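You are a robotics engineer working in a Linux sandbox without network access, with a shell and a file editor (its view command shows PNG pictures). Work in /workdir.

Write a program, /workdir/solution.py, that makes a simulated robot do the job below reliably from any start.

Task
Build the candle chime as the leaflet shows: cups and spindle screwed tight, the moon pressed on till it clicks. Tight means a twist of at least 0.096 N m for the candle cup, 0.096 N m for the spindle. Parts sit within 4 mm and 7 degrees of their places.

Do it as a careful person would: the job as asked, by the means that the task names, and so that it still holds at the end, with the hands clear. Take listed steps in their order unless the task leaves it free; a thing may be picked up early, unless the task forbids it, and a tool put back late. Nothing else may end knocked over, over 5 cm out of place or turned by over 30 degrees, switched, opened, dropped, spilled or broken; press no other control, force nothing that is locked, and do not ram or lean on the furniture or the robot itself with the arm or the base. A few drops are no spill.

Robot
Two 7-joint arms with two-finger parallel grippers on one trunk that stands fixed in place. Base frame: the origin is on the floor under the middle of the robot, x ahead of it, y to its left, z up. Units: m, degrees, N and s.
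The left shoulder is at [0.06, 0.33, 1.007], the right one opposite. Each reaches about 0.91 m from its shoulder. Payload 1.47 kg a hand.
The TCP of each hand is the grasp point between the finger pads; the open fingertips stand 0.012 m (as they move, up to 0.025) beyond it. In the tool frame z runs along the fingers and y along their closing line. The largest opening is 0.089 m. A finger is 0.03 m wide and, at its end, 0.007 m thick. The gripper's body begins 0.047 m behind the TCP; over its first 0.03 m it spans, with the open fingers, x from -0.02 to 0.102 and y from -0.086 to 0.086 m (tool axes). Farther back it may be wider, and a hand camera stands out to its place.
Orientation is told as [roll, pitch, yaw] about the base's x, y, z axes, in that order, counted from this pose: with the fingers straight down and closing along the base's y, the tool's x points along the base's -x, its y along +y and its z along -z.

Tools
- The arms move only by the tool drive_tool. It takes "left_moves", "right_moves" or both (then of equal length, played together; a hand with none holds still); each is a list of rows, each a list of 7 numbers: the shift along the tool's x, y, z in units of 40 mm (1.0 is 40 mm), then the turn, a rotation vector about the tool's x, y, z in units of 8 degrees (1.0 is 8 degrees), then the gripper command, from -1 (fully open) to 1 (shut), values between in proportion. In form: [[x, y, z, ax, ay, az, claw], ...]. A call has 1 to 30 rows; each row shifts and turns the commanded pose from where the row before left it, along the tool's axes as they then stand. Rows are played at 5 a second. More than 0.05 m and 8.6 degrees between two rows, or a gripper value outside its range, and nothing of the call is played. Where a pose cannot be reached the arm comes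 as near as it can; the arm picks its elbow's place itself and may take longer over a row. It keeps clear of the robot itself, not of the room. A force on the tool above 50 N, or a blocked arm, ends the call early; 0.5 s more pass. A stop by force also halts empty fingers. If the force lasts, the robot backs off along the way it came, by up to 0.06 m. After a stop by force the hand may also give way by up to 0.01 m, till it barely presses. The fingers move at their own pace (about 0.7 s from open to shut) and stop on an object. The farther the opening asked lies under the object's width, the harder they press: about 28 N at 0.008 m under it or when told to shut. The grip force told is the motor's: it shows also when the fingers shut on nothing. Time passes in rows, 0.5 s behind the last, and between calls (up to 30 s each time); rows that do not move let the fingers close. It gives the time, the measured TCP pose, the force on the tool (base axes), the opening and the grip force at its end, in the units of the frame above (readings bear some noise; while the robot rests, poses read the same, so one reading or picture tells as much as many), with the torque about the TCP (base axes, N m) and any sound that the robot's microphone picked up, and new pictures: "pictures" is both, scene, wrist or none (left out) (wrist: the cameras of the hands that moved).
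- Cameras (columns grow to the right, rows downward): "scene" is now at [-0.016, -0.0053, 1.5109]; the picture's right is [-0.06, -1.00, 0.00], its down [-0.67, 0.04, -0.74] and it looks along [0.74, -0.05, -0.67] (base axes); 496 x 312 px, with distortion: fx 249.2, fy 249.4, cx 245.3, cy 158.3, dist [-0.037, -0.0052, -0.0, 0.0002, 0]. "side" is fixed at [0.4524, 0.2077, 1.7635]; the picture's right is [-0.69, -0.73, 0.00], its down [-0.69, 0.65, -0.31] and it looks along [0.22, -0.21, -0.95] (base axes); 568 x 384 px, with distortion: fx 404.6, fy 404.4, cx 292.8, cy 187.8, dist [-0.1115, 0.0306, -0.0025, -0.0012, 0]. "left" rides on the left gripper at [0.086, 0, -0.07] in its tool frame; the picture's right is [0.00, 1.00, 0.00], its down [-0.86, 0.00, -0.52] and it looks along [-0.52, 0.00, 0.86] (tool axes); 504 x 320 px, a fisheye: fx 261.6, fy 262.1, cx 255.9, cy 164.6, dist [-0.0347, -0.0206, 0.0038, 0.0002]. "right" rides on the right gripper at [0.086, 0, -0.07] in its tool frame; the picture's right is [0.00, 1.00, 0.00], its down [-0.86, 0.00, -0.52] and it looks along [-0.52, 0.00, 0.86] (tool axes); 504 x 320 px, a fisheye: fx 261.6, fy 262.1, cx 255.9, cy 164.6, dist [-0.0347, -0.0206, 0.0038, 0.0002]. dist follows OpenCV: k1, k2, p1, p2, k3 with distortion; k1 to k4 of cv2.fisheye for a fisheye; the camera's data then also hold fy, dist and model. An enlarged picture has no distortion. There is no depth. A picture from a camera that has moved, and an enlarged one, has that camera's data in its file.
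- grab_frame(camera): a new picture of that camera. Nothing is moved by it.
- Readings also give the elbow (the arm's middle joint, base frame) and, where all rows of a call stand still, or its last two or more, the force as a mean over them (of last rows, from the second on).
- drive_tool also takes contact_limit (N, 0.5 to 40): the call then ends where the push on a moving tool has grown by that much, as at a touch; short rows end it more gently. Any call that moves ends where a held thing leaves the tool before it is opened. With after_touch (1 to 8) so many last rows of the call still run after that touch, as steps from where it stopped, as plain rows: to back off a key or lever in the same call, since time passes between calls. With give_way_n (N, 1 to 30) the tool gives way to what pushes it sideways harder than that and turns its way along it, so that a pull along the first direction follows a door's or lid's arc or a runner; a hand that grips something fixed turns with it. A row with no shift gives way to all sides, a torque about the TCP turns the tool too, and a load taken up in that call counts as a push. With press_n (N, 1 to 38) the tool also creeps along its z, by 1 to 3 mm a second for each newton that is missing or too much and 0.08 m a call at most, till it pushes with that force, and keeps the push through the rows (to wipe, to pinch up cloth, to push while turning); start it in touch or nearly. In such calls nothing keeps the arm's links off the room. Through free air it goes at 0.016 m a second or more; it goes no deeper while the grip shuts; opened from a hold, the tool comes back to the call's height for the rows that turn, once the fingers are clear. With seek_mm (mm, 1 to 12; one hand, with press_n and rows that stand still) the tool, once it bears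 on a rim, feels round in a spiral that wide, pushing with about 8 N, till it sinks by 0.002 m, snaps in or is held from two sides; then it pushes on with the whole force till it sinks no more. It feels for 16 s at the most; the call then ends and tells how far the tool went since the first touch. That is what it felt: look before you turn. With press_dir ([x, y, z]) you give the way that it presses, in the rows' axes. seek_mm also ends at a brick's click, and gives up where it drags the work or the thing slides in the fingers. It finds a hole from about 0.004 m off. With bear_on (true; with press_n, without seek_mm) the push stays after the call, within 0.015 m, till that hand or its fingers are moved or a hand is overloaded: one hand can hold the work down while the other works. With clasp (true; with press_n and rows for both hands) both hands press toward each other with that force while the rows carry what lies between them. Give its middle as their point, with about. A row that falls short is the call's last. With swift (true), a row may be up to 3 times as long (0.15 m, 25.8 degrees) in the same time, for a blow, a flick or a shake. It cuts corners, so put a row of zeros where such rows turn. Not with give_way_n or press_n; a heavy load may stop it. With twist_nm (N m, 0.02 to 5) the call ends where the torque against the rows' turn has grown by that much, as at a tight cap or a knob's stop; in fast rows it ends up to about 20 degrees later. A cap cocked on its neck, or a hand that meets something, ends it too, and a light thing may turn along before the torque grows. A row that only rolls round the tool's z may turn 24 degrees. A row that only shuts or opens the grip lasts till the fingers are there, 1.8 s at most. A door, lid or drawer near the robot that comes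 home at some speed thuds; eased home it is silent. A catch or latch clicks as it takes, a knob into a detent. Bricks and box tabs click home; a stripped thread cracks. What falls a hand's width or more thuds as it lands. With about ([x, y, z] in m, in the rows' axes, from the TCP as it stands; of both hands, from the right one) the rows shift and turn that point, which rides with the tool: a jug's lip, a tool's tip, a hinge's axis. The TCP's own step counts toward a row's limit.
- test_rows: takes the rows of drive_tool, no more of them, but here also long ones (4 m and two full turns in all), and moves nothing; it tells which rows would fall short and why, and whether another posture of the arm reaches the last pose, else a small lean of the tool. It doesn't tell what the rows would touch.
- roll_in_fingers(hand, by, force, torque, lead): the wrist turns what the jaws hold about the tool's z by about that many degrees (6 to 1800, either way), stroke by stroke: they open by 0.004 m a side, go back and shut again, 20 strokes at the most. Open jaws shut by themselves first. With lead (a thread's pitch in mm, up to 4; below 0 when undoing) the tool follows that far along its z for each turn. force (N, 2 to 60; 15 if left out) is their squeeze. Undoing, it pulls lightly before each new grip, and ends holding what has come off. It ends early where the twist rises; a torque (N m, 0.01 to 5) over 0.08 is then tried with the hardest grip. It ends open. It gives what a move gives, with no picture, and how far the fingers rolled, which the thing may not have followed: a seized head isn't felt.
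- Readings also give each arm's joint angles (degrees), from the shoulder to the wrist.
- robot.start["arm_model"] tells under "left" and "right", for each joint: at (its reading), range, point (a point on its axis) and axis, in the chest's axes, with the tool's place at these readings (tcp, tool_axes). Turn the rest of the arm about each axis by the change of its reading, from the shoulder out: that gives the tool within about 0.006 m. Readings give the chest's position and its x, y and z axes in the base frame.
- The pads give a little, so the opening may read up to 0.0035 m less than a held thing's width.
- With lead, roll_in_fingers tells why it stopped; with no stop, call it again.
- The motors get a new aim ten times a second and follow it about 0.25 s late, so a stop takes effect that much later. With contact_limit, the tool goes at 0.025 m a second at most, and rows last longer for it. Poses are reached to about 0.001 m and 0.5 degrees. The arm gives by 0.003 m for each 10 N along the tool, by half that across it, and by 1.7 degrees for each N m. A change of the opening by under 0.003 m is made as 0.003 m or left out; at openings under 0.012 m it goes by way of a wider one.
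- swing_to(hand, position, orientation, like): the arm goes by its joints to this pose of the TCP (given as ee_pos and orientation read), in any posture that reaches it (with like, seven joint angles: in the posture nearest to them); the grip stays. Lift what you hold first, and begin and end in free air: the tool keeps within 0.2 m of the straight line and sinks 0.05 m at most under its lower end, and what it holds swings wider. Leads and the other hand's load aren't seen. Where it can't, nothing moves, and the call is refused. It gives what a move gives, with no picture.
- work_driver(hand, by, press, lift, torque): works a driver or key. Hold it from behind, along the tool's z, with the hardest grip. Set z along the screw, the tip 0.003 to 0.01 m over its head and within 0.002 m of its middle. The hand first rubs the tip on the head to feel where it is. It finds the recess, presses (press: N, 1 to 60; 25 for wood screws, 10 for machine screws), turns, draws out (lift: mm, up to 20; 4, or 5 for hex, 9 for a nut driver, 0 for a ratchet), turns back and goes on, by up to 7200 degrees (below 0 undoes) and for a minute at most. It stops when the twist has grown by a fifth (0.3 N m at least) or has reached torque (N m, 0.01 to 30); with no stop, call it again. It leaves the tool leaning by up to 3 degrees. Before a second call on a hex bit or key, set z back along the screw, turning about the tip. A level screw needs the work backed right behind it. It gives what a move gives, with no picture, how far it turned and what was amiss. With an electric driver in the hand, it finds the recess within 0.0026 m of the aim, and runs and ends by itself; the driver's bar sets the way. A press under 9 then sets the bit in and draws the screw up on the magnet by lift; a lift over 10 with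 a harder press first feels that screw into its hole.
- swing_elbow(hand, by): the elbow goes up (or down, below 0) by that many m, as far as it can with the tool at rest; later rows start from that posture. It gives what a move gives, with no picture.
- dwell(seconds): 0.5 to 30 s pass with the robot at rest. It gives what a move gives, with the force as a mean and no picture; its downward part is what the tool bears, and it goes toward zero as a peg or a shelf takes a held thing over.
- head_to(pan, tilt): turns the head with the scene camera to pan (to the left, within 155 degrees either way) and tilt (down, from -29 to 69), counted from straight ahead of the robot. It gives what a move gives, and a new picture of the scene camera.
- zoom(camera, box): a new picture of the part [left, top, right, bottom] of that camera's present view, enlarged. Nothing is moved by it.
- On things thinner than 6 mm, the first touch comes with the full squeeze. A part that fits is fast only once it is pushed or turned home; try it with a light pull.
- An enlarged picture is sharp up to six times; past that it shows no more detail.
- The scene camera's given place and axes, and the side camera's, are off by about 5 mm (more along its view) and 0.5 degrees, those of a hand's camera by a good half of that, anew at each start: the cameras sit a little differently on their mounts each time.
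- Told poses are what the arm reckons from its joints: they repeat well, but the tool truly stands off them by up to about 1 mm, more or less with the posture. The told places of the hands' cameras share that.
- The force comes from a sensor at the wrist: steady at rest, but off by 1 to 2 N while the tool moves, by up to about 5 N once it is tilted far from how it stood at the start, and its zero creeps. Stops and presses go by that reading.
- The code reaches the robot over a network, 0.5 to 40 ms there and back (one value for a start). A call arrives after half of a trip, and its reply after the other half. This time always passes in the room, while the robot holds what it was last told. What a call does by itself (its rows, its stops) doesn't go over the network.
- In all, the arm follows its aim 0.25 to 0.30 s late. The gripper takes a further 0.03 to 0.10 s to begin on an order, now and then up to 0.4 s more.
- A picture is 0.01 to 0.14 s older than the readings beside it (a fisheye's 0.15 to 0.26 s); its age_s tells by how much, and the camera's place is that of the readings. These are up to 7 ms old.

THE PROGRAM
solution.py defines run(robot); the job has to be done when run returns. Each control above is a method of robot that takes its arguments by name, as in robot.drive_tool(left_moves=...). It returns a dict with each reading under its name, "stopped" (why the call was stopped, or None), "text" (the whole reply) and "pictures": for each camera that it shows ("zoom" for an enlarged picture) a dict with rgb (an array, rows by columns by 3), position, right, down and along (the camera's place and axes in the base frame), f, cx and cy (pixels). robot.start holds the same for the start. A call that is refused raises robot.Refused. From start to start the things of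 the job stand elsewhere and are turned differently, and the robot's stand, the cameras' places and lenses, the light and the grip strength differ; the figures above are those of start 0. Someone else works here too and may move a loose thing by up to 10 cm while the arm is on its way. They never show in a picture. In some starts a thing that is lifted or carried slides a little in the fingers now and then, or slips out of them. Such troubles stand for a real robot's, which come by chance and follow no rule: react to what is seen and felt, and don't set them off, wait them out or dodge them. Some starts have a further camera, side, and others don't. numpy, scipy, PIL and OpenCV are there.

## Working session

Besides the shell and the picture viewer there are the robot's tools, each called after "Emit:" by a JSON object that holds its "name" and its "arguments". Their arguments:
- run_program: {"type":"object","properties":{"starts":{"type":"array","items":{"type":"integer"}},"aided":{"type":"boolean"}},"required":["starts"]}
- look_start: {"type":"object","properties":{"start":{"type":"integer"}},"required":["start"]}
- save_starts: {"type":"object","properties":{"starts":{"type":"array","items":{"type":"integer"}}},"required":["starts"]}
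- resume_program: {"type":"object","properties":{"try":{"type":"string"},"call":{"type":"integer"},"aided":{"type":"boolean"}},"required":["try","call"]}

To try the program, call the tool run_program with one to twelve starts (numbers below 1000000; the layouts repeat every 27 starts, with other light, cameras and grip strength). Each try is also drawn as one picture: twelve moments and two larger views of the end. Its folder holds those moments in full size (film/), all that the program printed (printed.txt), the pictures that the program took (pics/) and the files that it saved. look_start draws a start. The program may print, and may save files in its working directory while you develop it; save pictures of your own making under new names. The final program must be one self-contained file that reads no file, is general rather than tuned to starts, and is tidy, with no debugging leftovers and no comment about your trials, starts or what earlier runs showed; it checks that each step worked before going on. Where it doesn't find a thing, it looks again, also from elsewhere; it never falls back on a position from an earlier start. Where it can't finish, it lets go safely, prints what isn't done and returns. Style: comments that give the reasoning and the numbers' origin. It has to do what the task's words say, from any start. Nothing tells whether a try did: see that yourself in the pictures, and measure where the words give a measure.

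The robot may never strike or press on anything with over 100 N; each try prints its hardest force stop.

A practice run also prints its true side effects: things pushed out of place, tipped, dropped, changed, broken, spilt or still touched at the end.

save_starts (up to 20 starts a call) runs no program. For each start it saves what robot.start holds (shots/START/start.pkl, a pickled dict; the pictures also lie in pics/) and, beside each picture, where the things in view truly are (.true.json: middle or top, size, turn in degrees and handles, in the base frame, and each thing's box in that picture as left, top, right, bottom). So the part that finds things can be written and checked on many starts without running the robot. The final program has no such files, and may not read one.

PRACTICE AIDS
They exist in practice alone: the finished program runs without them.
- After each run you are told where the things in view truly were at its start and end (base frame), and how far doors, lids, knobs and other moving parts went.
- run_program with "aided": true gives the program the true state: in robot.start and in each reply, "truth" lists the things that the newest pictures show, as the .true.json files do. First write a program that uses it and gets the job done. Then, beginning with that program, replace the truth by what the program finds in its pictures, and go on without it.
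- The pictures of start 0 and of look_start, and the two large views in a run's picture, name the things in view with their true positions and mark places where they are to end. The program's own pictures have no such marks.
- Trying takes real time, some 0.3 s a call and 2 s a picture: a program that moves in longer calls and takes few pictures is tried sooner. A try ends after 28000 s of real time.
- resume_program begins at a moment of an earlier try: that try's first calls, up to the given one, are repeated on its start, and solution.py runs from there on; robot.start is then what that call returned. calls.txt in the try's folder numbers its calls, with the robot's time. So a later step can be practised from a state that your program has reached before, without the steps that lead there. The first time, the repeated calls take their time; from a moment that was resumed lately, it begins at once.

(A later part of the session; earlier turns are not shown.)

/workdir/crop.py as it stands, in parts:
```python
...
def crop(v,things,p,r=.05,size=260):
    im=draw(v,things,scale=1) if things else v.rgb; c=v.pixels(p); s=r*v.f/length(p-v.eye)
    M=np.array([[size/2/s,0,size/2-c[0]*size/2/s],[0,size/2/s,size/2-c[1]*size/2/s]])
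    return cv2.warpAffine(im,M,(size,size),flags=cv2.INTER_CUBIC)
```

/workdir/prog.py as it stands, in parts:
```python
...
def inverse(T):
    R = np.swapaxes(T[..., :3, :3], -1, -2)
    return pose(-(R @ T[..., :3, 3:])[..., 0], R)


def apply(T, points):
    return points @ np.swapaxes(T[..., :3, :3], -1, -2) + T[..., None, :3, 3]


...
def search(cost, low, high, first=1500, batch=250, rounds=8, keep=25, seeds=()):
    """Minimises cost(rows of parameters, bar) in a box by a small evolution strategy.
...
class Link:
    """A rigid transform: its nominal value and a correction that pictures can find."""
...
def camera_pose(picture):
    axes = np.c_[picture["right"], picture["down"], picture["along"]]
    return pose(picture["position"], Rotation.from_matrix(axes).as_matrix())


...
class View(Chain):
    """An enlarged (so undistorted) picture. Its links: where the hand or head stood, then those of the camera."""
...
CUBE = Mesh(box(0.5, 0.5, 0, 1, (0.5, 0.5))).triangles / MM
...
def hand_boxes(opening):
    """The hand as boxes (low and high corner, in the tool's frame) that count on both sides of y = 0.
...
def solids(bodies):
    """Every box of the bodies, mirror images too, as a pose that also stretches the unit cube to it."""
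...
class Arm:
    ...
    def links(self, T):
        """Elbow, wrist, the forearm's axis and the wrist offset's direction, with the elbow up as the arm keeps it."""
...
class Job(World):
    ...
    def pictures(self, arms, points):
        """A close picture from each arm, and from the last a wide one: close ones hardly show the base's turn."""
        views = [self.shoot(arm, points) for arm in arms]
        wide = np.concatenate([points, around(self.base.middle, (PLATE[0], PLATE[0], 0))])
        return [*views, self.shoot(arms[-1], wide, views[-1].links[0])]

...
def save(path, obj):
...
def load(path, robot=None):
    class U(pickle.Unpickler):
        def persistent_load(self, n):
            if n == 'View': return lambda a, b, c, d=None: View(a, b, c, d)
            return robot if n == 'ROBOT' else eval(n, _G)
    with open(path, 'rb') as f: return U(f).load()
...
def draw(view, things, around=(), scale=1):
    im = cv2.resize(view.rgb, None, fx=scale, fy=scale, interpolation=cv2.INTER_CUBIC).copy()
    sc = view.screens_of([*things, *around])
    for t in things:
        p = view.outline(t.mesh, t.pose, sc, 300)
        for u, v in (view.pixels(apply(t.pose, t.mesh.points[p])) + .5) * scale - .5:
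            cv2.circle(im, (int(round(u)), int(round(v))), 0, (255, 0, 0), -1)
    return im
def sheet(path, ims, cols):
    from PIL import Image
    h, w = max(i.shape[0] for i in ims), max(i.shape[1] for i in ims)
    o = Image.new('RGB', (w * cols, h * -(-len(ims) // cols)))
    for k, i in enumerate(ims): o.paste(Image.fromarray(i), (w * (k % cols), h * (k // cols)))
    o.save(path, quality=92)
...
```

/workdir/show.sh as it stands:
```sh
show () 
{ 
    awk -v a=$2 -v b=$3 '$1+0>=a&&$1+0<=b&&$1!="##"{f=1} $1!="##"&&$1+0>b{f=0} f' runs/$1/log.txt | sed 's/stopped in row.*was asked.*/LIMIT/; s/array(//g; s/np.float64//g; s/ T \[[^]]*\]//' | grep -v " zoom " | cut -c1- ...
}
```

View /workdir/o.png

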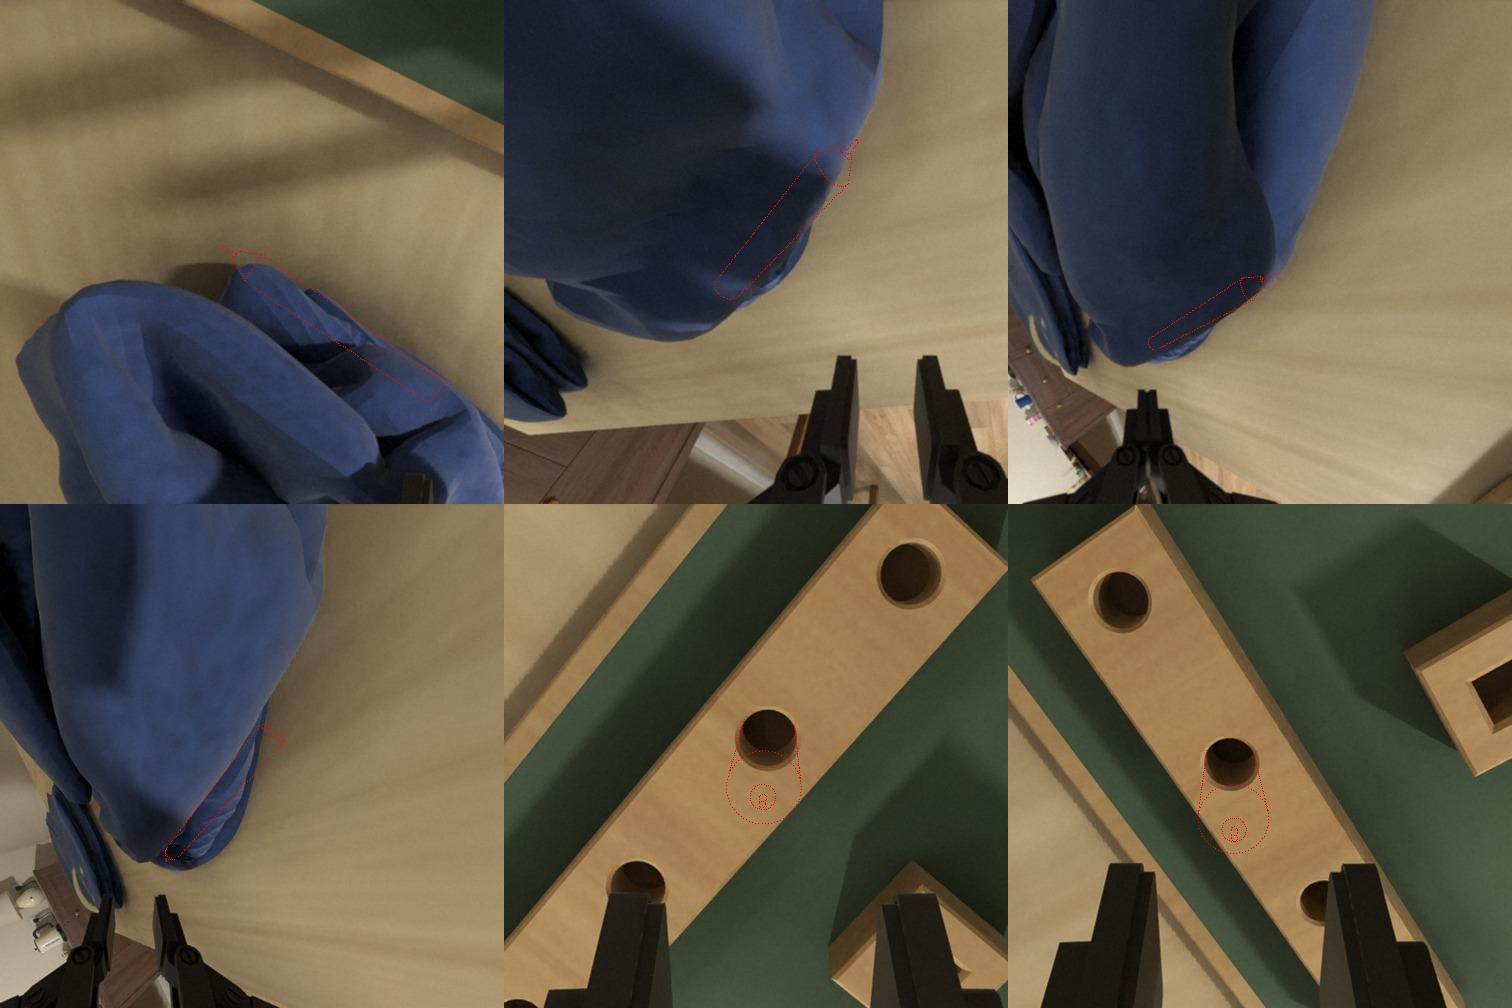

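```bash
cd /workdir; . ./show.sh; show 031_start54 1300 1690 200 | grep -E "^##|contact_limit.: 5|nudge" | grep -v "^## plan striker$" | cut -c1-190; python3 - <<'EOF'
from PIL import Image
fs=['runs/031_start54/v%04d_refind.jpg'%n for n in (1316,1460,1583,1609,1632,1684)]
o=Image.new('RGB',(1512,1008))
for k,f in enumerate(fs):
    i=Image.open(f).crop((0,0,504,504)); o.paste(i,(k%3*504,k//3*504))
o.save('o.png')
EOF
```

```text
## measure   {'base': (0.79, 645), 'colu': (0.74, 200), 'spin': (0.77, 569), 'star': (0.77, 1108), 'stri': (0.68, 540)} base [690.61 -45.31 750.13] 0.7 ('lean', [-0.2,  0.2])) obs [[ 0.4,  0
## check striker None evidence 0 [0. 0. 0.] [0. 0. 0.]
## recognise striker 62 [-0.19 -0.98  0.  ] 63 [-0.21 -0.98  0.06]
## refind striker 0.7 [ 645.3  -315.66  755.82] tilt 91.3 yaw -10
## plan striker right w 3.5 cost 1.4 lean 87 head [-99. -99.] centre [ 0.   0.  40.1] op 13
## plan striker left w 3.5 cost 2.0 lean 45 head [-74. -74.] centre [0.  0.  4.6] op 20
## refind striker 0.6 [ 643.96 -315.57  758.04] tilt 97.4 yaw -12
## plan striker right w 3.5 cost 1.4 lean 87 head [-95. -95.] centre [ 0.   0.  36.5] op 15
## plan striker left w 2 cost 2.9 lean 65 head [36. 36.] centre [ 2.7  0.  87.1] op 16
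## refind striker 0.62 [ 644.09 -315.08  757.65] tilt 99.1 yaw -17
## plan striker right w 3.5 cost 1.6 lean 95 head [-94. -94.] centre [ 0.   0.  35.4] op 13
## plan striker left w 2 cost 2.9 lean 65 head [36. 36.] centre [ 2.7  0.  87.1] op 16
## refind striker 0.61 [ 643.9  -315.14  757.93] tilt 99.0 yaw -13
1318 t 3130.9 r 12 {'contact_limit': 5} p [0.6561, -0.3062, 0.7847] F [1.4, 0.5, 1.6] w 0.0129 j [-2, 55, 4, 63, 2, 82, 93] LIMIT
## TROUBLE the fingers are stopped on their way to the striker
## measure   {'base': (0.81, 478), 'colu': (0.76, 187), 'spin': (0.8, 488), 'star': (0.78, 1073), 'stri': (0.63, 465)} base [690.08 -43.97 750.12] 1.2 ('lean', [-0.1, -0.2])) obs [[-0.8,  0.
## check striker None evidence 0 [0. 0. 0.] [0. 0. 0.]
## recognise striker 87 [ 0.44 -0.88  0.16] 80 [ 0.01 -1.    0.01]
## refind striker 0.79 [ 625.38 -319.89  759.33] tilt 80.3 yaw -68
## plan striker right w 2 cost 5.3 lean 90 head [-63. -63.] centre [-7.5  0.  75.3] op 13
## plan striker left w 3.5 cost 1.1 lean 40 head [-73. -73.] centre [0.  0.  9.3] op 20
## refind striker 0.7 [ 625.92 -320.27  759.62] tilt 80.5 yaw -87
1346 t 3229.2 r 12 {'contact_limit': 5} p [0.6337, -0.3314, 0.7922] F [1.7, 1.7, 0.5] w 0.0129 j [4, 33, -1, 102, -14, 46, 77]  
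## measure   {'stri': (0.69, 337)} base [690.08 -43.97 750.12] 1.2 ('held', [-2.3, -0. , -1.3, -0.2,  1. ,  0.3]), 0.0) obs [[-0.1, -0. , -0.1])]
## measure   {'stri': (0.73, 400)} base [690.08 -43.97 750.12] 1.2 ('held', [-1.6, -0.1, -1.1, -0.3,  1.8,  1.4]), 0.0) obs [[-0.1, -0.5, -0.1])]
1362 t 3262.5 l 12 {'contact_limit': 5} p [0.5387, 0.1456, 0.8702] F [0.3, 4.1, -0.7] w 0.0192 j [-13, 37, 14, 98, 48, 84, -45]  
## measure   {'base': (0.82, 173), 'colu': (0.66, 63), 'spin': (0.82, 270), 'star': (0.78, 781), 'stri': (0.7, 635)} base [690.21 -44.32 750.17] 0.8 ('lean', [-0.1,  0. ])) ('held', [ 2.1, -
## measure   {'base': (0.83, 203), 'colu': (0.64, 69), 'spin': (0.8, 250), 'star': (0.75, 821), 'stri': (0.68, 640)} base [690.04 -44.32 749.82] 0.7 ('lean', [-0. , -0.1])) ('held', [ 2.1, -
## stall 61.0 [0.26 0.   1.29]
## stall 60.6 [ 0.08 -0.16  1.11]
## stall 60.2 [0.65 0.81 2.31]
## stall 60.3 [0.91 0.5  1.62]
## stall 60.0 [0.52 0.4  1.89]
## measure   {'base': (0.82, 455), 'colu': (0.7, 251), 'spin': (0.78, 248), 'star': (0.74, 759), 'stri': (0.64, 731)} base [690.35 -44.7  749.48] 0.2 ('lean', [-0.1, -0.1])) ('held', [ 2.1, 
## measure   {'base': (0.81, 424), 'colu': (0.72, 267), 'spin': (0.77, 229), 'star': (0.75, 707), 'stri': (0.65, 745)} base [690.22 -44.59 749.72] 0.2 ('lean', [-0.3, -0.1])) ('held', [ 2.2,
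## stall 63.7 [0.23 0.64 1.33]
## stall 63.4 [0.37 0.65 1.43]
## stall 63.2 [0.57 0.98 1.8 ]
## stall 63.1 [0.69 0.99 1.62]
## stall 63.4 [0.67 1.16 1.73]
## measure   {'base': (0.86, 377), 'colu': (0.76, 92), 'spin': (0.81, 221), 'star': (0.74, 573), 'stri': (0.71, 775)} base [689.98 -44.45 749.84] 0.3 ('lean', [-0.1, -0.1])) ('held', [ 2.1, 
## measure   {'base': (0.86, 368), 'colu': (0.71, 86), 'spin': (0.8, 217), 'star': (0.74, 572), 'stri': (0.72, 787)} base [690.02 -44.68 750.01] 0.5 ('lean', [-0.1, -0.2])) ('held', [ 2.1, -
## stall 63.3 [-0.13  0.62  1.1 ]
## stall 63.2 [0.54 0.91 1.59]
## stall 63.2 [0.42 0.99 1.51]
## stall 62.9 [0.55 0.88 1.42]
## stall 62.9 [0.44 1.16 2.19]
## TROUBLE the striker does not go into its seat
## measure  SPUN {'base': (0.81, 584), 'colu': (0.74, 184), 'spin': (0.76, 330), 'star': (0.75, 1011), 'stri': (0.57, 239)} base [690.08 -46.75 750.08] 0.8 ('lean', [-0.1,  0.1])) obs [[ 0.6
## check striker None evidence 0 [0. 0. 0.] [0. 0. 0.]
## recognise striker 68 [-0.93 -0.35  0.08] 66 [-0.94 -0.34  0.07]
## refind striker 0.84 [605.58  80.54 752.53] tilt 85.4 yaw -68
## plan striker left w 3.5 cost 3.5 lean 85 head [-160.  -81.] centre [ 0.   0.  42.2] op 20
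## refind striker 0.73 [606.51  82.15 755.1 ] tilt 86.8 yaw -68
## plan striker left w 3.5 cost 4.2 lean 85 head [-159.  -78.] centre [ 0.   0.  35.7] op 18
## refind striker 0.69 [606.76  82.29 755.33] tilt 87.7 yaw -68
1462 t 3507.7 l 12 {'contact_limit': 5} p [0.6246, 0.0877, 0.7775] F [-2.8, 1.7, 1.8] w 0.0189 j [19, 42, 8, 89, -12, 51, -126]  
## TROUBLE the fingers shut to 0 mm instead of 4
## measure   {'base': (0.93, 322), 'colu': (0.71, 70), 'spin': (0.77, 491), 'star': (0.75, 1092), 'stri': (0.67, 436)} base [689.89 -45.57 749.9 ] 0.7 ('lean', [-0.2, -0.2])) obs [[-0.2,  0.
## check striker None evidence 0 [0. 0. 0.] [0. 0. 0.]
## recognise striker 80 [-0.92 -0.37  0.09] 71 [-0.92 -0.39  0.07]
## refind striker 0.78 [606.29  78.04 750.62] tilt 83.1 yaw -71
## recognise striker 36 [-0.13 -0.99  0.01] 129 [-0.14 -0.98  0.11]
## refind striker 0.83 [ 643.51 -315.77  750.18] tilt 82.9 yaw -7
## nudge left 0.5 [605.53 148.17 782.31] [606.33 118.19 782.31] [-0.04 -0.1  -0.99]
1490 t 3636.4 l 12 {'contact_limit': 5} p [0.6053, 0.1483, 0.7825] F [-2.7, 1.4, 1.1] w 0.0 j [30, 35, -16, 102, 21, 47, 11]  
## recognise striker 123 [-0.91 -0.39  0.12] 116 [-0.91 -0.39  0.11]
## refind striker 0.82 [605.2   80.7  750.88] tilt 82.9 yaw -69
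## plan striker left w 3.5 cost 4.4 lean 83 head [-157. -157.] centre [ 0.   0.  56.4] op 13
## plan striker right w 2 cost 0.5 lean 35 head [31. 31.] centre [-2.3  0.  83.8] op 15
## refind striker 0.72 [607.38  80.49 753.6 ] tilt 84.4 yaw -69
## plan striker left w 3.5 cost 1.9 lean 84 head [-157. -157.] centre [ 0.   0.  49.1] op 16
## plan striker right w 2 cost 0.5 lean 34 head [31. 31.] centre [-2.1  0.  83.7] op 16
## refind striker 0.71 [607.39  80.51 753.8 ] tilt 85.1 yaw -69
1519 t 3750.5 l 12 {'contact_limit': 5} p [0.6112, 0.0807, 0.7757] F [-3.0, 1.5, 1.5] w 0.0159 j [18, 41, 9, 91, -11, 50, -125]  
## measure   {'stri': (0.71, 536)} base [690.36 -44.5  749.91] 1.8 ('held', [-0.1, -0.1, -0.4, -0. , -1. , -0.3]), -0.0) obs [[-0. , -0.4, -0. ])]
## measure   {'stri': (0.7, 486)} base [690.36 -44.5  749.91] 1.8 ('held', [-0.2, -0.1, -0.3, -0. , -1. , -0.2]), -0.0) obs [[-0. , -0.5, -0. ])]
1532 t 3770.8 r 12 {'contact_limit': 5} p [0.6121, 0.1298, 0.9308] F [-0.2, -1.0, -1.6] w 0.0159 j [13, 43, 29, 76, 11, 47, 35]  
## measure  SPUN {'base': (0.8, 413), 'colu': (0.72, 122), 'spin': (0.77, 397), 'star': (0.71, 765), 'stri': (0.67, 664)} base [691.32 -45.64 749.3 ] 2.0 ('lean', [-0.2, -0.1])) ('held', [-0
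## measure  SPUN {'base': (0.82, 400), 'colu': (0.7, 125), 'spin': (0.79, 420), 'star': (0.72, 736), 'stri': (0.66, 623)} base [691.34 -45.81 749.16] 1.7 ('lean', [-0.4, -0.5])) ('held', [-0
## seated -1.4 0.0
## measure  SPUN {'base': (0.85, 522), 'colu': (0.75, 301), 'spin': (0.78, 546), 'star': (0.64, 932), 'stri': (0.5, 623)} base [691.41 -45.71 749.44] 1.2 ('lean', [-0.3,  0. ])) obs [[0.3, 0
## check striker 0.76 evidence 222 [ 1.16  0.35 -0.18] [ 0.06 -0.56  0.2 ]
## ======== fit striker t 3800.8 wall 6186
## recognise striker 138 [-0.12 -0.99  0.09] 140 [-0.13 -0.99  0.08]
## refind striker 0.81 [ 642.26 -315.29  751.2 ] tilt 84.8 yaw -6
## nudge right 1.5 [ 613.24 -325.33  784.77] [ 662.58 -295.1   784.77] [ 0.05 -0.29 -0.96]
1556 t 3845.7 r 11 {'contact_limit': 5} p [0.6135, -0.3248, 0.785] F [1.8, 1.9, -0.4] w 0.0 j [8, 30, -2, 109, -24, 42, 79]  
## recognise striker 144 [ 0.  -1.   0.1] 141 [ 0.   -1.    0.09]
## refind striker 0.81 [ 645.37 -313.78  751.81] tilt 84.4 yaw -1
## plan striker right w 3.5 cost 3.2 lean 84 head [-90. -90.] centre [ 0.   0.  54.6] op 13
## plan striker left w 3.5 cost 1.3 lean 24 head [-43. -43.] centre [0.  0.  6.4] op 19
## refind striker 0.71 [ 646.59 -312.57  754.07] tilt 86.2 yaw -2
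## plan striker right w 3.5 cost 3.8 lean -75 head [ 89. 134.] centre [ 0.   0.  40.6] op 20
## refind striker 0.68 [ 646.96 -312.55  754.43] tilt 86.9 yaw -2
1585 t 3953.2 r 12 {'contact_limit': 5} p [0.6485, -0.2999, 0.7779] F [0.6, 0.2, -0.8] w 0.0189 j [-24, 41, 28, 98, -9, 47, -84]  
## TROUBLE the fingers shut to 8 mm instead of 4
## recognise striker 148 [ 0.12 -0.99  0.1 ] 145 [ 0.12 -0.99  0.1 ]
## refind striker 0.82 [ 646.81 -314.22  751.59] tilt 84.1 yaw 6
## plan striker right w 3.5 cost 2.7 lean 84 head [-83. -83.] centre [ 0.   0.  54.5] op 17
## plan striker left w 2 cost 0.5 lean 63 head [30. 30.] centre [-1.4  0.  83.7] op 18
## refind striker 0.7 [ 648.49 -312.66  754.8 ] tilt 87.5 yaw 4
## plan striker right w 3.5 cost 2.5 lean 86 head [-85. -41.] centre [ 0.   0.  40.5] op 19
## refind striker 0.67 [ 648.62 -312.88  755.19] tilt 88.2 yaw 5
1611 t 4054.0 r 12 {'contact_limit': 5} p [0.646, -0.2986, 0.7785] F [0.6, 0.9, -1.3] w 0.02 j [-2, 34, 4, 105, 0, 37, 87]  
## TROUBLE the fingers shut to 6 mm instead of 4
## recognise striker 132 [ 0.26 -0.96  0.11] 128 [ 0.26 -0.96  0.1 ]
## refind striker 0.79 [ 647.73 -314.42  751.62] tilt 83.8 yaw 14
## plan striker right w 3.5 cost 2.8 lean 84 head [-75. -75.] centre [ 0.   0.  54.7] op 14
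## plan striker left w 2 cost 0.5 lean 66 head [31. 31.] centre [-1.1  0.  83.6] op 16
## refind striker 0.63 [ 648.67 -313.82  753.  ] tilt 83.6 yaw 14
1634 t 4130.1 r 12 {'contact_limit': 5} p [0.6493, -0.3103, 0.7798] F [4.8, 1.7, -2.3] w 0.0144 j [2, 35, 0, 101, -1, 42, 77] LIMIT
## TROUBLE the fingers are stopped on their way to the striker
## recognise striker 118 [ 0.25 -0.96  0.09] 121 [ 0.24 -0.97  0.07]
## refind striker 0.84 [ 648.81 -313.88  753.02] tilt 83.4 yaw 13
## plan striker right w 3.5 cost 3.7 lean 83 head [-74. -37.] centre [ 0.   0.  42.1] op 19
## refind striker 0.77 [ 649.91 -313.01  754.96] tilt 87.8 yaw 12
## plan striker right w 3.5 cost 3.3 lean 86 head [-77. -40.] centre [ 0.   0.  37.7] op 19
## refind striker 0.73 [ 650.   -313.11  755.08] tilt 88.0 yaw 12
1659 t 4220.1 r 12 {'contact_limit': 5} p [0.6439, -0.2966, 0.7783] F [0.8, 1.2, -1.0] w 0.0189 j [4, 32, -2, 107, 7, 34, 74]  
## TROUBLE the striker has left the fingers
## recognise striker 96 [ 0.28 -0.96  0.07] 92 [ 0.28 -0.96  0.07]
## refind striker 0.81 [ 643.96 -315.24  752.62] tilt 85.6 yaw 18
## plan striker right w 3.5 cost 1.8 lean 86 head [-73. -73.] centre [ 0.   0.  49.1] op 13
## plan striker left w 3.5 cost 1.3 lean 33 head [-71. -71.] centre [0.  0.  5.7] op 20
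## refind striker 0.65 [ 646.33 -314.13  752.49] tilt 83.7 yaw 16
## plan striker right w 3.5 cost 1.9 lean 84 head [-75. -75.] centre [ 0.   0.  51.3] op 15
## plan striker left w 3.5 cost 1.3 lean 36 head [-73. -73.] centre [0. 0. 6.] op 18
## refind striker 0.65 [ 646.38 -314.11  752.52] tilt 84.1 yaw 16
1686 t 4330.1 r 12 {'contact_limit': 5} p [0.6463, -0.3117, 0.7857] F [0.7, 1.1, 0.5] w 0.0129 j [10, 36, -10, 98, 8, 47, 72] LIMIT
## TROUBLE the fingers are stopped on their way to the striker
## ======== align star carrier t 4330.1 wall 7020
```

View /workdir/o.png

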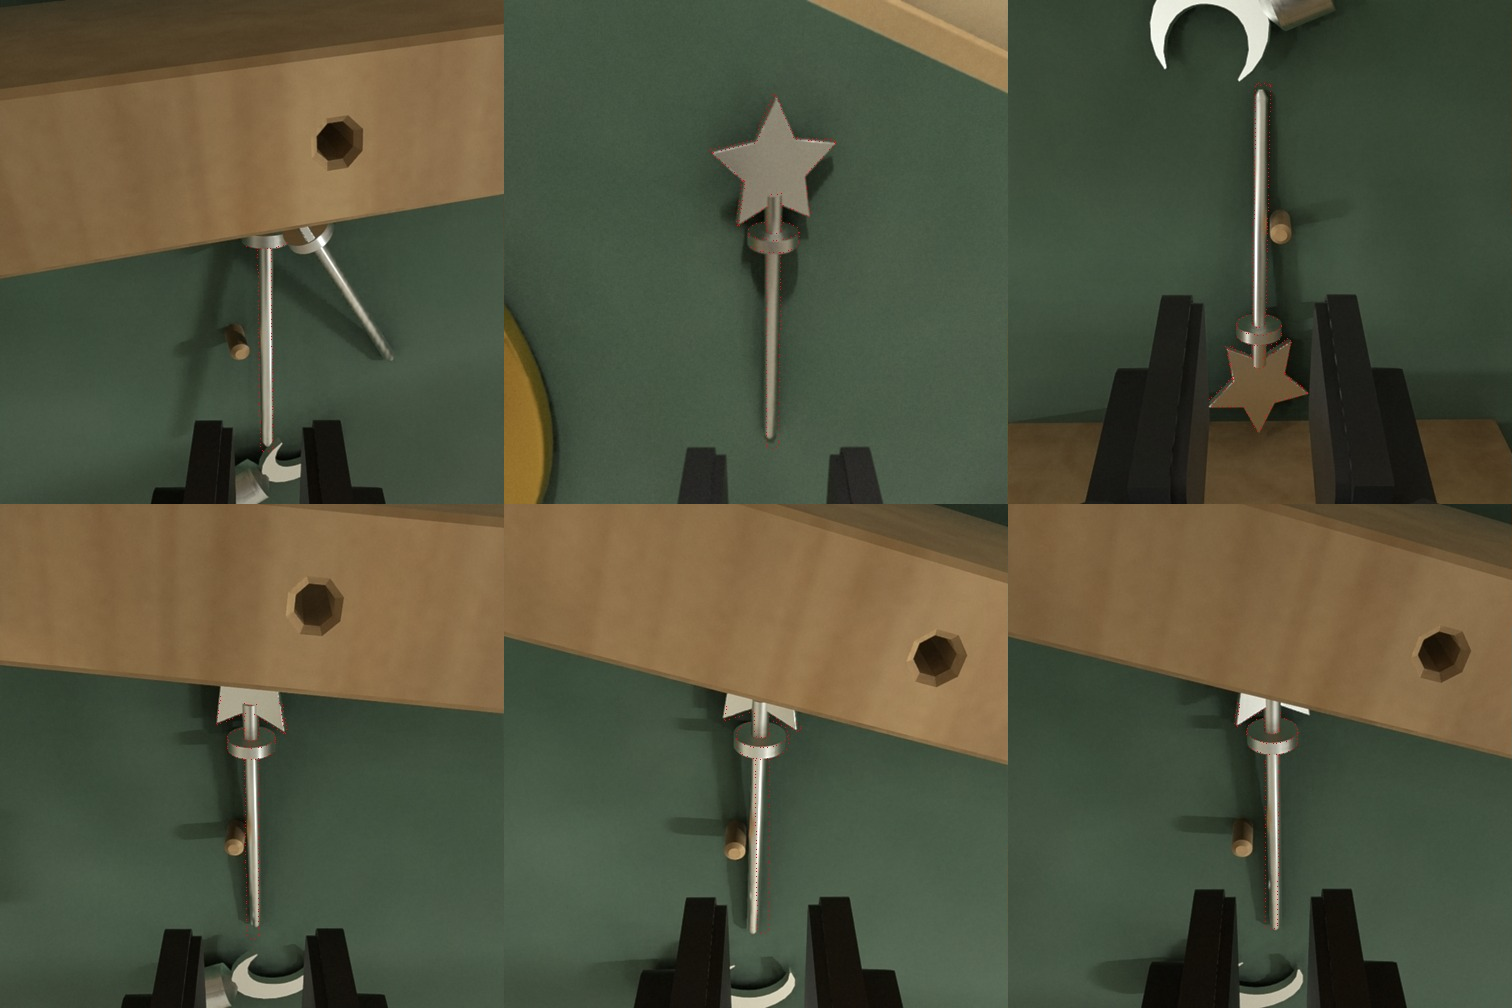

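```bash
cd /workdir; cat exp2.py | head -30; ls runs/031_start37/c*.pk runs/031_start54/c*.pk runs/031_start38/c*.pk | tr '\n' ' '; ls runs/031_start37/pics | wc -l;  ls runs/031_start37/pics | tr '\n' ' ' | cut -c1-1500
```

```text
def run(robot):
    global JOB
    robot = Spy(robot)
    job, steps = load('/workdir/runs/025_start3/c01_817.pk', robot); robot.n = 817; JOB = job
    _, moon, column = steps[0]
    for push in ((0.0, 0.009, 0), (-0.009, 0, 0)):
        arm, _ = job.grasp(moon, 1)
        arm.squeeze(line(arm.aim, move(*push) @ arm.aim, MM), rest=2)
        arm.withdraw()
        job.persist(job.leave)
        print('pushed', [(t.get('name'), t.get('middle')) for t in job.shoot(None, around(moon.middle, 0.2)).rgb[:0]], robot.truth[:0])
        for seat in job.built:
            if seat.kind.spins_freely and seat.kind is not MOON:
                print(job.persist(job.do, job.align, seat, 0 if seat.kind is VANE else -90, 0.8))
        print(job.persist(job.do, job.straighten, moon, column))
    job.persist(job.leave)
runs/031_start37/c01_1102.pk runs/031_start37/c02_906.pk runs/031_start37/c03_877.pk runs/031_start37/c04_828.pk runs/031_start37/c05_756.pk runs/031_start37/c06_669.pk runs/031_start37/c27_513.pk runs/031_start37/c28_447.pk runs/031_start37/c29_377.pk runs/031_start37/c30_342.pk runs/031_start37/c31_317.pk runs/031_start37/c32_253.pk runs/031_start37/c33_228.pk runs/031_start37/c34_179.pk runs/031_start37/c35_153.pk runs/031_start37/c36_69.pk runs/031_start37/c37_28.pk runs/031_start38/c01_1612.pk runs/031_start38/c02_1592.pk runs/031_start38/c06_1572.pk runs/031_start38/c09_1550.pk runs/031_start38/c10_1506.pk runs/031_start38/c11_1486.pk runs/031_start38/c14_1466.pk runs/031_start38/c17_1313.pk runs/031_start38/c18_1289.pk runs/031_start38/c19_1225.pk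 runs/031_start38/c20_1158.pk runs/031_start38/c21_1043.pk runs/031_start38/c22_892.pk runs/031_start38/c23_862.pk runs/031_start38/c24_778.pk runs/031_start38/c25_729.pk runs/031_start38/c26_645.pk runs/031_start38/c27_577.pk runs/031_start38/c28_507.pk runs/031_start38/c29_436.pk runs/031_start38/c30_396.pk runs/031_start38/c31_370.pk runs/031_start38/c32_321.pk runs/031_start38/c33_246.pk runs/031_start38/c34_196.pk runs/031_start38/c35_124.pk runs/031_start38/c36_69.pk runs/031_start38/c37_26.pk runs/031_start54/c01_2169.pk runs/031_start54/c02_2151.pk runs/031_start54/c03_2056.pk runs/031_start54/c04_2053.pk runs/031_start54/c05_2050.pk runs/031_start54/c06_2040.pk runs/031_start54/c07_2021.pk runs/031_start54/c08_1928.pk runs/031_start54/c09_1925.pk runs/031_start54/c10_1852.pk runs/031_start54/c11_1738.pk runs/031_start54/c12_1720.pk runs/031_start54/c13_1686.pk runs/031_start54/c16_1551.pk runs/031_start54/c17_1269.pk runs/031_start54/c18_1210.pk runs/031_start54/c19_1148.pk runs/031_start54/c20_1086.pk runs/031_start54/c21_1001.pk runs/031_start54/c22_961.pk runs/031_start54/c23_880.pk runs/031_start54/c24_740.pk runs/031_start54/c25_678.pk runs/031_start54/c26_592.pk runs/031_start54/c27_526.pk runs/031_start54/c28_462.pk runs/031_start54/c29_397.pk runs/031_start54/c30_343.pk runs/031_start54/c31_274.pk runs/031_start54/c32_228.pk runs/031_start54/c33_198.pk runs/031_start54/c34_143.pk runs/031_start54/c35_118.pk runs/031_start54/c36_66.pk runs/031_start54/c37_28.pk 778
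000_left.json 000_left.png 000_right.json 000_right.png 000_scene.json 000_scene.png 000_side.json 000_side.png 006_scene.json 006_scene.png 007_zoom.json 007_zoom.png 008_zoom.json 008_zoom.png 010_zoom.json 010_zoom.png 011_zoom.json 011_zoom.png 014_zoom.json 014_zoom.png 019_zoom.json 019_zoom.png 023_zoom.json 023_zoom.png 024_zoom.json 024_zoom.png 026_zoom.json 026_zoom.png 032_zoom.json 032_zoom.png 036_zoom.json 036_zoom.png 037_zoom.json 037_zoom.png 038_zoom.json 038_zoom.png 040_zoom.json 040_zoom.png 043_zoom.json 043_zoom.png 046_zoom.json 046_zoom.png 049_zoom.json 049_zoom.png 053_zoom.json 053_zoom.png 060_zoom.json 060_zoom.png 070_zoom.json 070_zoom.png 071_zoom.json 071_zoom.png 072_zoom.json 072_zoom.png 074_zoom.json 074_zoom.png 075_zoom.json 075_zoom.png 076_zoom.json 076_zoom.png 081_zoom.json 081_zoom.png 082_zoom.json 082_zoom.png 083_zoom.json 083_zoom.png 088_zoom.json 088_zoom.png 089_zoom.json 089_zoom.png 1000_zoom.json 1000_zoom.png 1001_zoom.json 1001_zoom.png 1002_zoom.json 1002_zoom.png 1004_zoom.json 1004_zoom.png 1008_zoom.json 1008_zoom.png 1015_zoom.json 1015_zoom.png 1016_zoom.json 1016_zoom.png 1017_zoom.json 1017_zoom.png 1019_zoom.json 1019_zoom.png 1020_zoom.json 1020_zoom.png 1021_zoom.json 1021_zoom.png 1027_zoom.json 1027_zoom.png 1028_zoom.json 1028_zoom.png 1029_zoom.json 1029_zoom.png 1032_zoom.json 1032_zoom.png 1033_zoom.json 1033_zoom.png 1034_zoom.json 1034_zoom.png 1037_zoom.json 1037_zoom.png 1038_zoom.json 1038_zoom.pn
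```

```bash
cd /workdir; cat runs/031_start37/pics/536_zoom.json 2>/dev/null | head -c 900; echo; grep -E "^(5[2-4][0-9]) zoom" runs/031_start37/log.txt | cut -c1-120; cat b1.py; grep -h -E "TROUBLE" runs/02[2-7]*/log.txt runs/030*/log.txt | sort | uniq -c | sort -rn | cut -c1-150 | head -40
```

```text
522 zoom {'camera': 'right', 'box': [112, 34, 397, 318]}
532 zoom {'camera': 'scene', 'box': [157, 122, 240, 203]}
533 zoom {'camera': 'scene', 'box': [213, 123, 296, 203]}
534 zoom {'camera': 'scene', 'box': [269, 123, 351, 204]}
536 zoom {'camera': 'left', 'box': [169, 0, 361, 229]}
538 zoom {'camera': 'left', 'box': [171, 0, 363, 229]}
541 zoom {'camera': 'right', 'box': [206, 0, 397, 228]}
543 zoom {'camera': 'right', 'box': [158, 0, 349, 228]}
547 zoom {'camera': 'left', 'box': [63, 0, 410, 310]}
548 zoom {'camera': 'right', 'box': [140, 1, 379, 234]}
549 zoom {'camera': 'right', 'box': [140, 0, 481, 276]}
import sys,glob,re
from prog import *
def cases(runs, name):
    for r in runs:
        lines=open(r+'/log.txt').read().split('\n'); n=0
        for i,l in enumerate(lines):
            m=re.match(r'(\d+) ',l)
            if m: n=int(m[1])
            if l.startswith('## recognise '+name+' ') and re.match(r'## recognise %s [\d-]'%name,l): yield r,n
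def tryrest(kind, thing, views, others, job):
    out=[]; lies=kind.lies; hold=kind.holder
    spots=job.spots(0.003); spots=spots[length((spots-thing.middle)[:,:2])<0.025]
    for lie in lies:
        kind.lies=(lie,); kind.holder=None
        t=seek(kind,views,spots,others,enough=1)
        kind.lies=lies; kind.holder=hold
        if t is None: out.append(None); continue
        sh=pinpoint(t,views,others)
        out.append((t,likeness(kind,t.pose[None],views,around=others)[0],likeness(kind,t.pose[None],views,0.3*MM,around=others)[0],sh,evidence([t],views,others)))
    return out
if __name__=='__main__':
    kind=eval(sys.argv[1]); ims=[]
    for r,n in cases(sys.argv[2:],kind.name):
        job,views,things=load(f'{r}/m{n:04d}.pk'); thing=things[0]; others=job.besides(thing)
        out=tryrest(kind,thing,views,others,job)
        print(r[5:],n,' | '.join('-' if o is None else 'tilt %3.0f like %.2f %.2f share %.2f ev %4.0f'%(angle(o[0].pose[:3,2],UP),*o[1:]) for o in out),flush=True)
        ims+=[draw(views[0],[o[0]] if o else [],others) for o in (out[0],out[-1])]
    sheet('o.jpg',ims[:16],4)
     19 ## TROUBLE the moon does not click
     11 ## TROUBLE the moon is no longer where it was seen
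      7 ## TROUBLE the left hand finds no free way (None)
      7 ## TROUBLE the cup is no longer where it was seen
      4 ## TROUBLE the right hand finds no free way (None)
      4 ## TROUBLE the bell does not go into its seat
      2 ## TROUBLE the spindle is no longer where it was seen
      2 ## TROUBLE the moon has left the fingers
      2 ## TROUBLE the cup has left the fingers
      2 ## TROUBLE the candle does not go into its seat
      2 ## TROUBLE the bell has left the fingers
      1 ## TROUBLE the star carrier has left the fingers
      1 ## TROUBLE the star carrier does not turn into place
      1 ## TROUBLE the spindle is not seen in its seat
      1 ## TROUBLE the spindle is not screwed home
      1 ## TROUBLE the spindle has left the fingers
      1 ## TROUBLE the moon is not seen in its seat
      1 ## TROUBLE the fingers shut to 28 mm instead of 21
      1 ## TROUBLE the fingers shut to 27 mm on the bell
      1 ## TROUBLE the fingers shut to 26 mm instead of 36
      1 ## TROUBLE the fingers shut to 12 mm instead of 21
      1 ## TROUBLE the cup does not go into its seat
      1 ## TROUBLE the column is no longer where it was seen
      1 ## TROUBLE the column does not go into its seat
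      1 ## TROUBLE the candle has slipped too far in the fingers
      1 ## TROUBLE the bell is no longer where it was seen
      1 ## TROUBLE the bell bar has left the fingers
      1 ## TROUBLE no hand can turn the striker
```

```bash
cd /workdir; for r in 37 38 54; do ls runs/031_start$r/pics | grep json | sed 's/_.*//' | sort -n | tr '\n' ' '; echo; echo; done | cut -c1-2200; cat runs/031_start37/pics/089_zoom.json | head -c 700
```

```text
000 000 000 000 006 007 008 010 011 014 019 023 024 026 032 036 037 038 040 043 046 049 053 060 070 071 072 074 075 076 081 082 083 088 089 179 180 181 183 187 197 198 199 201 202 203 208 209 210 216 217 262 263 264 266 271 278 279 280 282 283 284 289 290 291 295 296 357 358 359 361 365 373 374 375 377 378 379 383 384 385 389 390 420 421 422 427 430 439 440 441 443 445 448 450 455 456 457 459 463 468 481 482 483 485 486 487 493 494 495 497 502 515 516 517 519 521 524 526 530 531 532 537 541 549 550 551 553 554 555 561 562 563 566 573 583 584 585 587 589 592 594 599 600 601 603 607 613 614 615 617 619 622 624 628 629 630 633 637 641 649 650 651 653 655 658 660 665 666 667 672 675 676 677 679 681 684 686 690 691 692 697 710 711 712 714 716 719 721 724 727 728 729 731 733 736 738 742 751 752 753 755 757 760 762 769 770 771 773 777 786 787 790 791 800 801 802 804 805 806 812 813 814 821 840 841 842 844 846 849 851 855 856 857 859 863 866 874 875 876 878 879 880 886 887 888 892 899 900 901 903 904 905 921 922 923 925 926 927 936 937 938 942 951 952 953 955 956 957 965 966 967 969 973 984 985 986 988 990 993 995 1000 1001 1002 1004 1008 1015 1016 1017 1019 1020 1021 1027 1028 1029 1032 1033 1034 1037 1038 1039 1041 1043 1046 1049 1054 1055 1056 1058 1063 1070 1071 1072 1078 1079 1080 1082 1084 1087 1089 1094 1095 1096 1098 1101 1104 1111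 1112 1113 1115 1117 1120 1122 1126 1127 1128 1130 1135 1138 1148 1149 1150 1152 1153 1154 1160 1161 1162 1165 1166 1167 1170 1171 1172 1174 1176 1179 1181 1185 1188 1193 1198 1199 1200 1202 1204 1207 1209 1211 1212 1213 1215 1217 1220 1222 1224 1225 1226 1228 1230 1233 1235 1237 1238 1239 1241 1243 1246 1248 

000 000 000 000 006 007 008 010 011 014 020 024 025 027 030 035 036 037 039 041 045 047 052 056 065 066 067 069 070 071 081 082 083 088 089 147 148 149 151 156 169 170 171 173 175 179 181 191 192 193 195 200 208 209 210 212 213 214 225 226 227 234 235 280 281 282 284 289 300 301 302 304 306 309 311 316 317 318 320 325 336 337 339 340 348 349 350 352 353 354 360 361 362 366 367 412 413 414 416 419 429 430 431 433 434 435 439 440 441 446 447 481 482 483 490 493 502 503 504 506 508 511 513 518 519 520 522 526 529 543 544 545 547 548 549 555 556 557 559 566 576 577 578 580 582 585 587 591 592 593 596 600 603 606 615 616 617 619 620 621 627 628 629 632 639 642 652 653 654 656 658 661 663 667 668 669 671 676 679 686 687 688 690 691 692 697 698 699 703 704 765 766 784 785 786 790 800 801 802 804 805 806 822 823 824 826 827 828 834 835 836 846 856 857 858 860 862 865 867 871 872 873 875 879 883 894 895 898 899 908 909 910 912 913 914 920 921 922 927 935 936 937 939 940 941 951 952 953 957 966 967 968 970 972 975 977 982 983 984 986 996 997 998 1000 1002 1005 1007 1010 1013 1014 1015 1017 1019 1022 1024 1029 1030 1031 1033 1043 1044 1045 1047 1049 1052 1054 1058 1060 1061 1062 1064 1066 1069 1071 1075 1076 1077 1082 1085 1088 1089 1090 1092 1094 1097 1099 1103 1104 1105 1107 1110 1111 1112 1114 1116 1119 1121 1124 1128 1134 1135 1136 1138 1140 1143 1145 1148 1151 1161 1162 1163 1165 1167 1170 1172 1177 1178 1179 1181 1187 1198 1199 1202 1203 1210 1211 1212 1214 1215 1216 1222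 1223 1224 1229 1232 1245 1246 1247 1249 1251 1254 1256 1261 1262 1263 1265 1271 1278 1279 1280 1282 1283 1284 1290 1291 1292 1296 1309 1310 1311 1313 1315 1318 1320 1324 1325 1326 1329 1336 1343 1344 1345 1347 1348 1349 1355 1356 1357 1360 1367 1368 1369 1371 1372 1373 1379 1380 1381 1387 1397 1398 1399 1401 1403 1406 1408 1413 1414 1415 1417 1421 1424 1432 1433 1434 1436 1438 1441 1443 1448 1449 1450 1452 1456 1459 1468 1469 1472 1473 1480 1481 1482 1484 1485 1486 1503 1504 1505 1507 1508 1509 1526 1527 1528 

000 000 000 000 006 007 008 010 011 014 020 024 025 027 032 035 036 037 039 041 045 047 052 056 065 066 067 069 070 071 077 078 079 084 085 140 141 142 144 148 157 158 159 161 162 163 167 168 169 174 175 229 230 231 233 237 247 248 249 251 252 253 260 261 262 267 268 310 311 312 315 318 327 328 329 332 334 337 339 343 344 345 347 352 360 361 363 364 372 373 374 376 377 378 383 384 385 389 390 435 436 437 440 441 442 446 449 461 462 463 465 467 470 472 476 477 478 481 485 488 496 497 498 500 501 502 508 509 510 512 517 531 532 533 535 537 540 542 546 547 548 551 555 562 563 564 566 567 568 574 575 576 578 583 586 595 596 597 599 601 604 606 610 611 612 614 619 631 632 633 635 636 637 642 643 644 647 648 708 709 731 732 733 737 747 748 749 751 753 756 758 762 763 764 768 772 783 784 785 787 788 789 795 796 797 802 805 806 807 809 811 814 816 819 822 823 824 826 828 831 833 836 845 846 847 849 851 854 856 860 863 864 865 867 869 872 874 877 886 887 888 890 893 896 898 901 910 911 912 914 916 919 921 924 927 928 929 931 933 936 938 941 944 945 946 948 950 953 955 958 960 961 962 964 966 969 971 974 976 977 978 980 982 985 987 991 993 994 995 997 999 1002 1004 1007 1009 1010 1011 1013 1015 1018 1020 1023 1025 1026 1027 1029 1031 1034 1036 1039 1043 1050 1051 1052 1054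 1055 1056 1062 1063 1064 1066 1070 1073 1086 1087 1088 1090 1092 1095 1097 1102 1103 1104 1106 1113 1124 1125 1128 1129 1136 1137 1138 1140 1141 1142 1149 1150 1151 1153 1159 1170 1171 1172 1174 1176 1179 1181 1185 1186 1187 1189 1192 1199 1200 1201 1203 1204 1205 1211 1212 1213 1220 1223 1232 1233 1234 1236 1238 1241 1243 1247 1248 1249 1251 1255 1262 1263 1264 1266 1267 1268 1274 1275 1276 1280 1290 1291 1292 1294 1296 1299 1301 1305 1306 1307 1311 1315 1322 1323 1324 1326 1327 1328 1335 1336 1337 1339 1343 1353 1354 1355 1357 1359 1362 1364 1370 1371 1372 1374 1378 1382 1385 1390 1391 1392 1394 1396 1399 1401 1405 1406 1407 1409 1414 1425 1426 1429 1430 1437 1438 1439 1441 1442 1443 1459 1460 1461 1463 1464 1465 1480 1481 1482 1484 1485 1486 1505 1506 1507 1509 1511 1514 1516 1520 1521 1522 1524 1528 1531 1537 1538 1539 1541 1543 1546 1548 1552 1553 1554 1556 1559 1569 1570 1571 1573 1575 1578 1580 1

{"position": [0.7611, 0.009, 0.9508], "right": [0.2173, -0.9762, -0.0032], "down": [-0.9628, -0.2148, 0.1638], "along": [-0.1606, -0.0325, -0.9865], "f": 507.1, "cx": 158.9, "cy": 126.9, "age_s": 0.198}
```

```bash
cd /workdir; cat > sv.py <<'EOF'
"""Rebuilds the views of a survey from a run's saved pictures."""
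import re, json, glob, os, sys
from PIL import Image
from prog import *
import prog
def surveys(run):
    zooms = [(int(l.split()[0]), re.search(r"'camera': '(\w+)'", l)[1]) for l in open(f'runs/{run}/log.txt') if re.match(r'\d+ zoom', l)]
    pics = sorted(glob.glob(f'runs/{run}/pics/*_zoom.json'), key=lambda p: int(os.path.basename(p).split('_')[0]))
    assert len(zooms) == len(pics), (len(zooms), len(pics))
    return {zooms[i][0]: [(zooms[k][1], pics[k]) for k in range(i, i + 7)] for i in range(len(zooms) - 6) if [z[1] for z in zooms[i:i + 7]] == ['scene'] * 3 + ['left'] * 2 + ['right'] * 2}
def rebuild(run, n):
    files = sorted(glob.glob(f'runs/{run}/m*.pk')); f = [p for p in files if int(p[-7:-3]) < n][-1]
    job = load(f)[0]; prog.JOB = job
    views = []
    for name, p in surveys(run)[n]:
        pic = json.load(open(p)); pic['rgb'] = np.array(Image.open(p[:-4] + 'png').convert('RGB'))
        cam = job.head if name == 'scene' else job.arms[name == 'right'].camera
        hands = [a.home for a in job.arms]
        if name == 'scene': stand = job.head_stand
        else: stand = hands[name == 'right'] = camera_pose(pic) @ inverse(cam.links[1].nominal)
        screens = apply(solids([(T, hand_boxes(30)) for T in hands])[:, None], CUBE).reshape(-1, 3, 3)
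        views.append(View(pic, [Link(stand), *cam.links], screens, cam.palette))
    return job, views
if __name__ == '__main__':
    for run in sys.argv[1:]: print(run, list(surveys(run)))
EOF
python3 sv.py 031_start37 031_start38 031_start54 031_start62
python3 - <<'EOF'
from sv import *
ims=[]
for run,n in (('031_start37',532),('031_start38',905),('031_start54',691)):
    n=min(k for k in surveys(run) if k>=n-3)
    job,views=rebuild(run,n); print(run,n,[v.rgb.shape for v in views])
    ims+=[draw(v,job.things) for v in (views[5:7]+views[2:3] if run[-2:]=='37' else views[3:5]+views[0:1])]
sheet('o.png',ims,3)
EOF
```

```text
031_start37 [30, 393, 466, 532, 561, 596, 621, 655, 671, 695, 781, 923, 975, 1015, 1047, 1105, 1132, 1145, 1158, 1171]
031_start38 [29, 142, 262, 454, 525, 599, 797, 905, 934, 951, 980, 997, 1024, 1046, 1069, 1096, 1179, 1242, 1329, 1363]
031_start54 [29, 288, 415, 482, 544, 691, 748, 764, 787, 804, 827, 850, 866, 883, 899, 915, 931, 947, 963, 1023, 1105, 1166, 1223, 1285, 1321, 1434, 1466, 1497, 1563, 1589, 1615, 1637, 1664, 1689, 1767, 1789, 1811, 1833, 1855, 1879, 1965, 2066, 2088, 2110, 2132, 2154]
031_start62 [28, 227, 308, 340, 439, 492, 554, 622, 800, 845, 919, 941, 1012, 1092, 1162, 1339, 1419]
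031_start37 532 [(312, 496, 3), (312, 496, 3), (312, 496, 3), (504, 504, 3), (504, 504, 3), (504, 504, 3), (504, 504, 3)]
031_start38 905 [(312, 496, 3), (312, 496, 3), (312, 496, 3), (504, 504, 3), (504, 504, 3), (504, 504, 3), (504, 504, 3)]
031_start54 691 [(312, 496, 3), (312, 496, 3), (312, 496, 3), (504, 504, 3), (504, 504, 3), (504, 504, 3), (504, 504, 3)]
```

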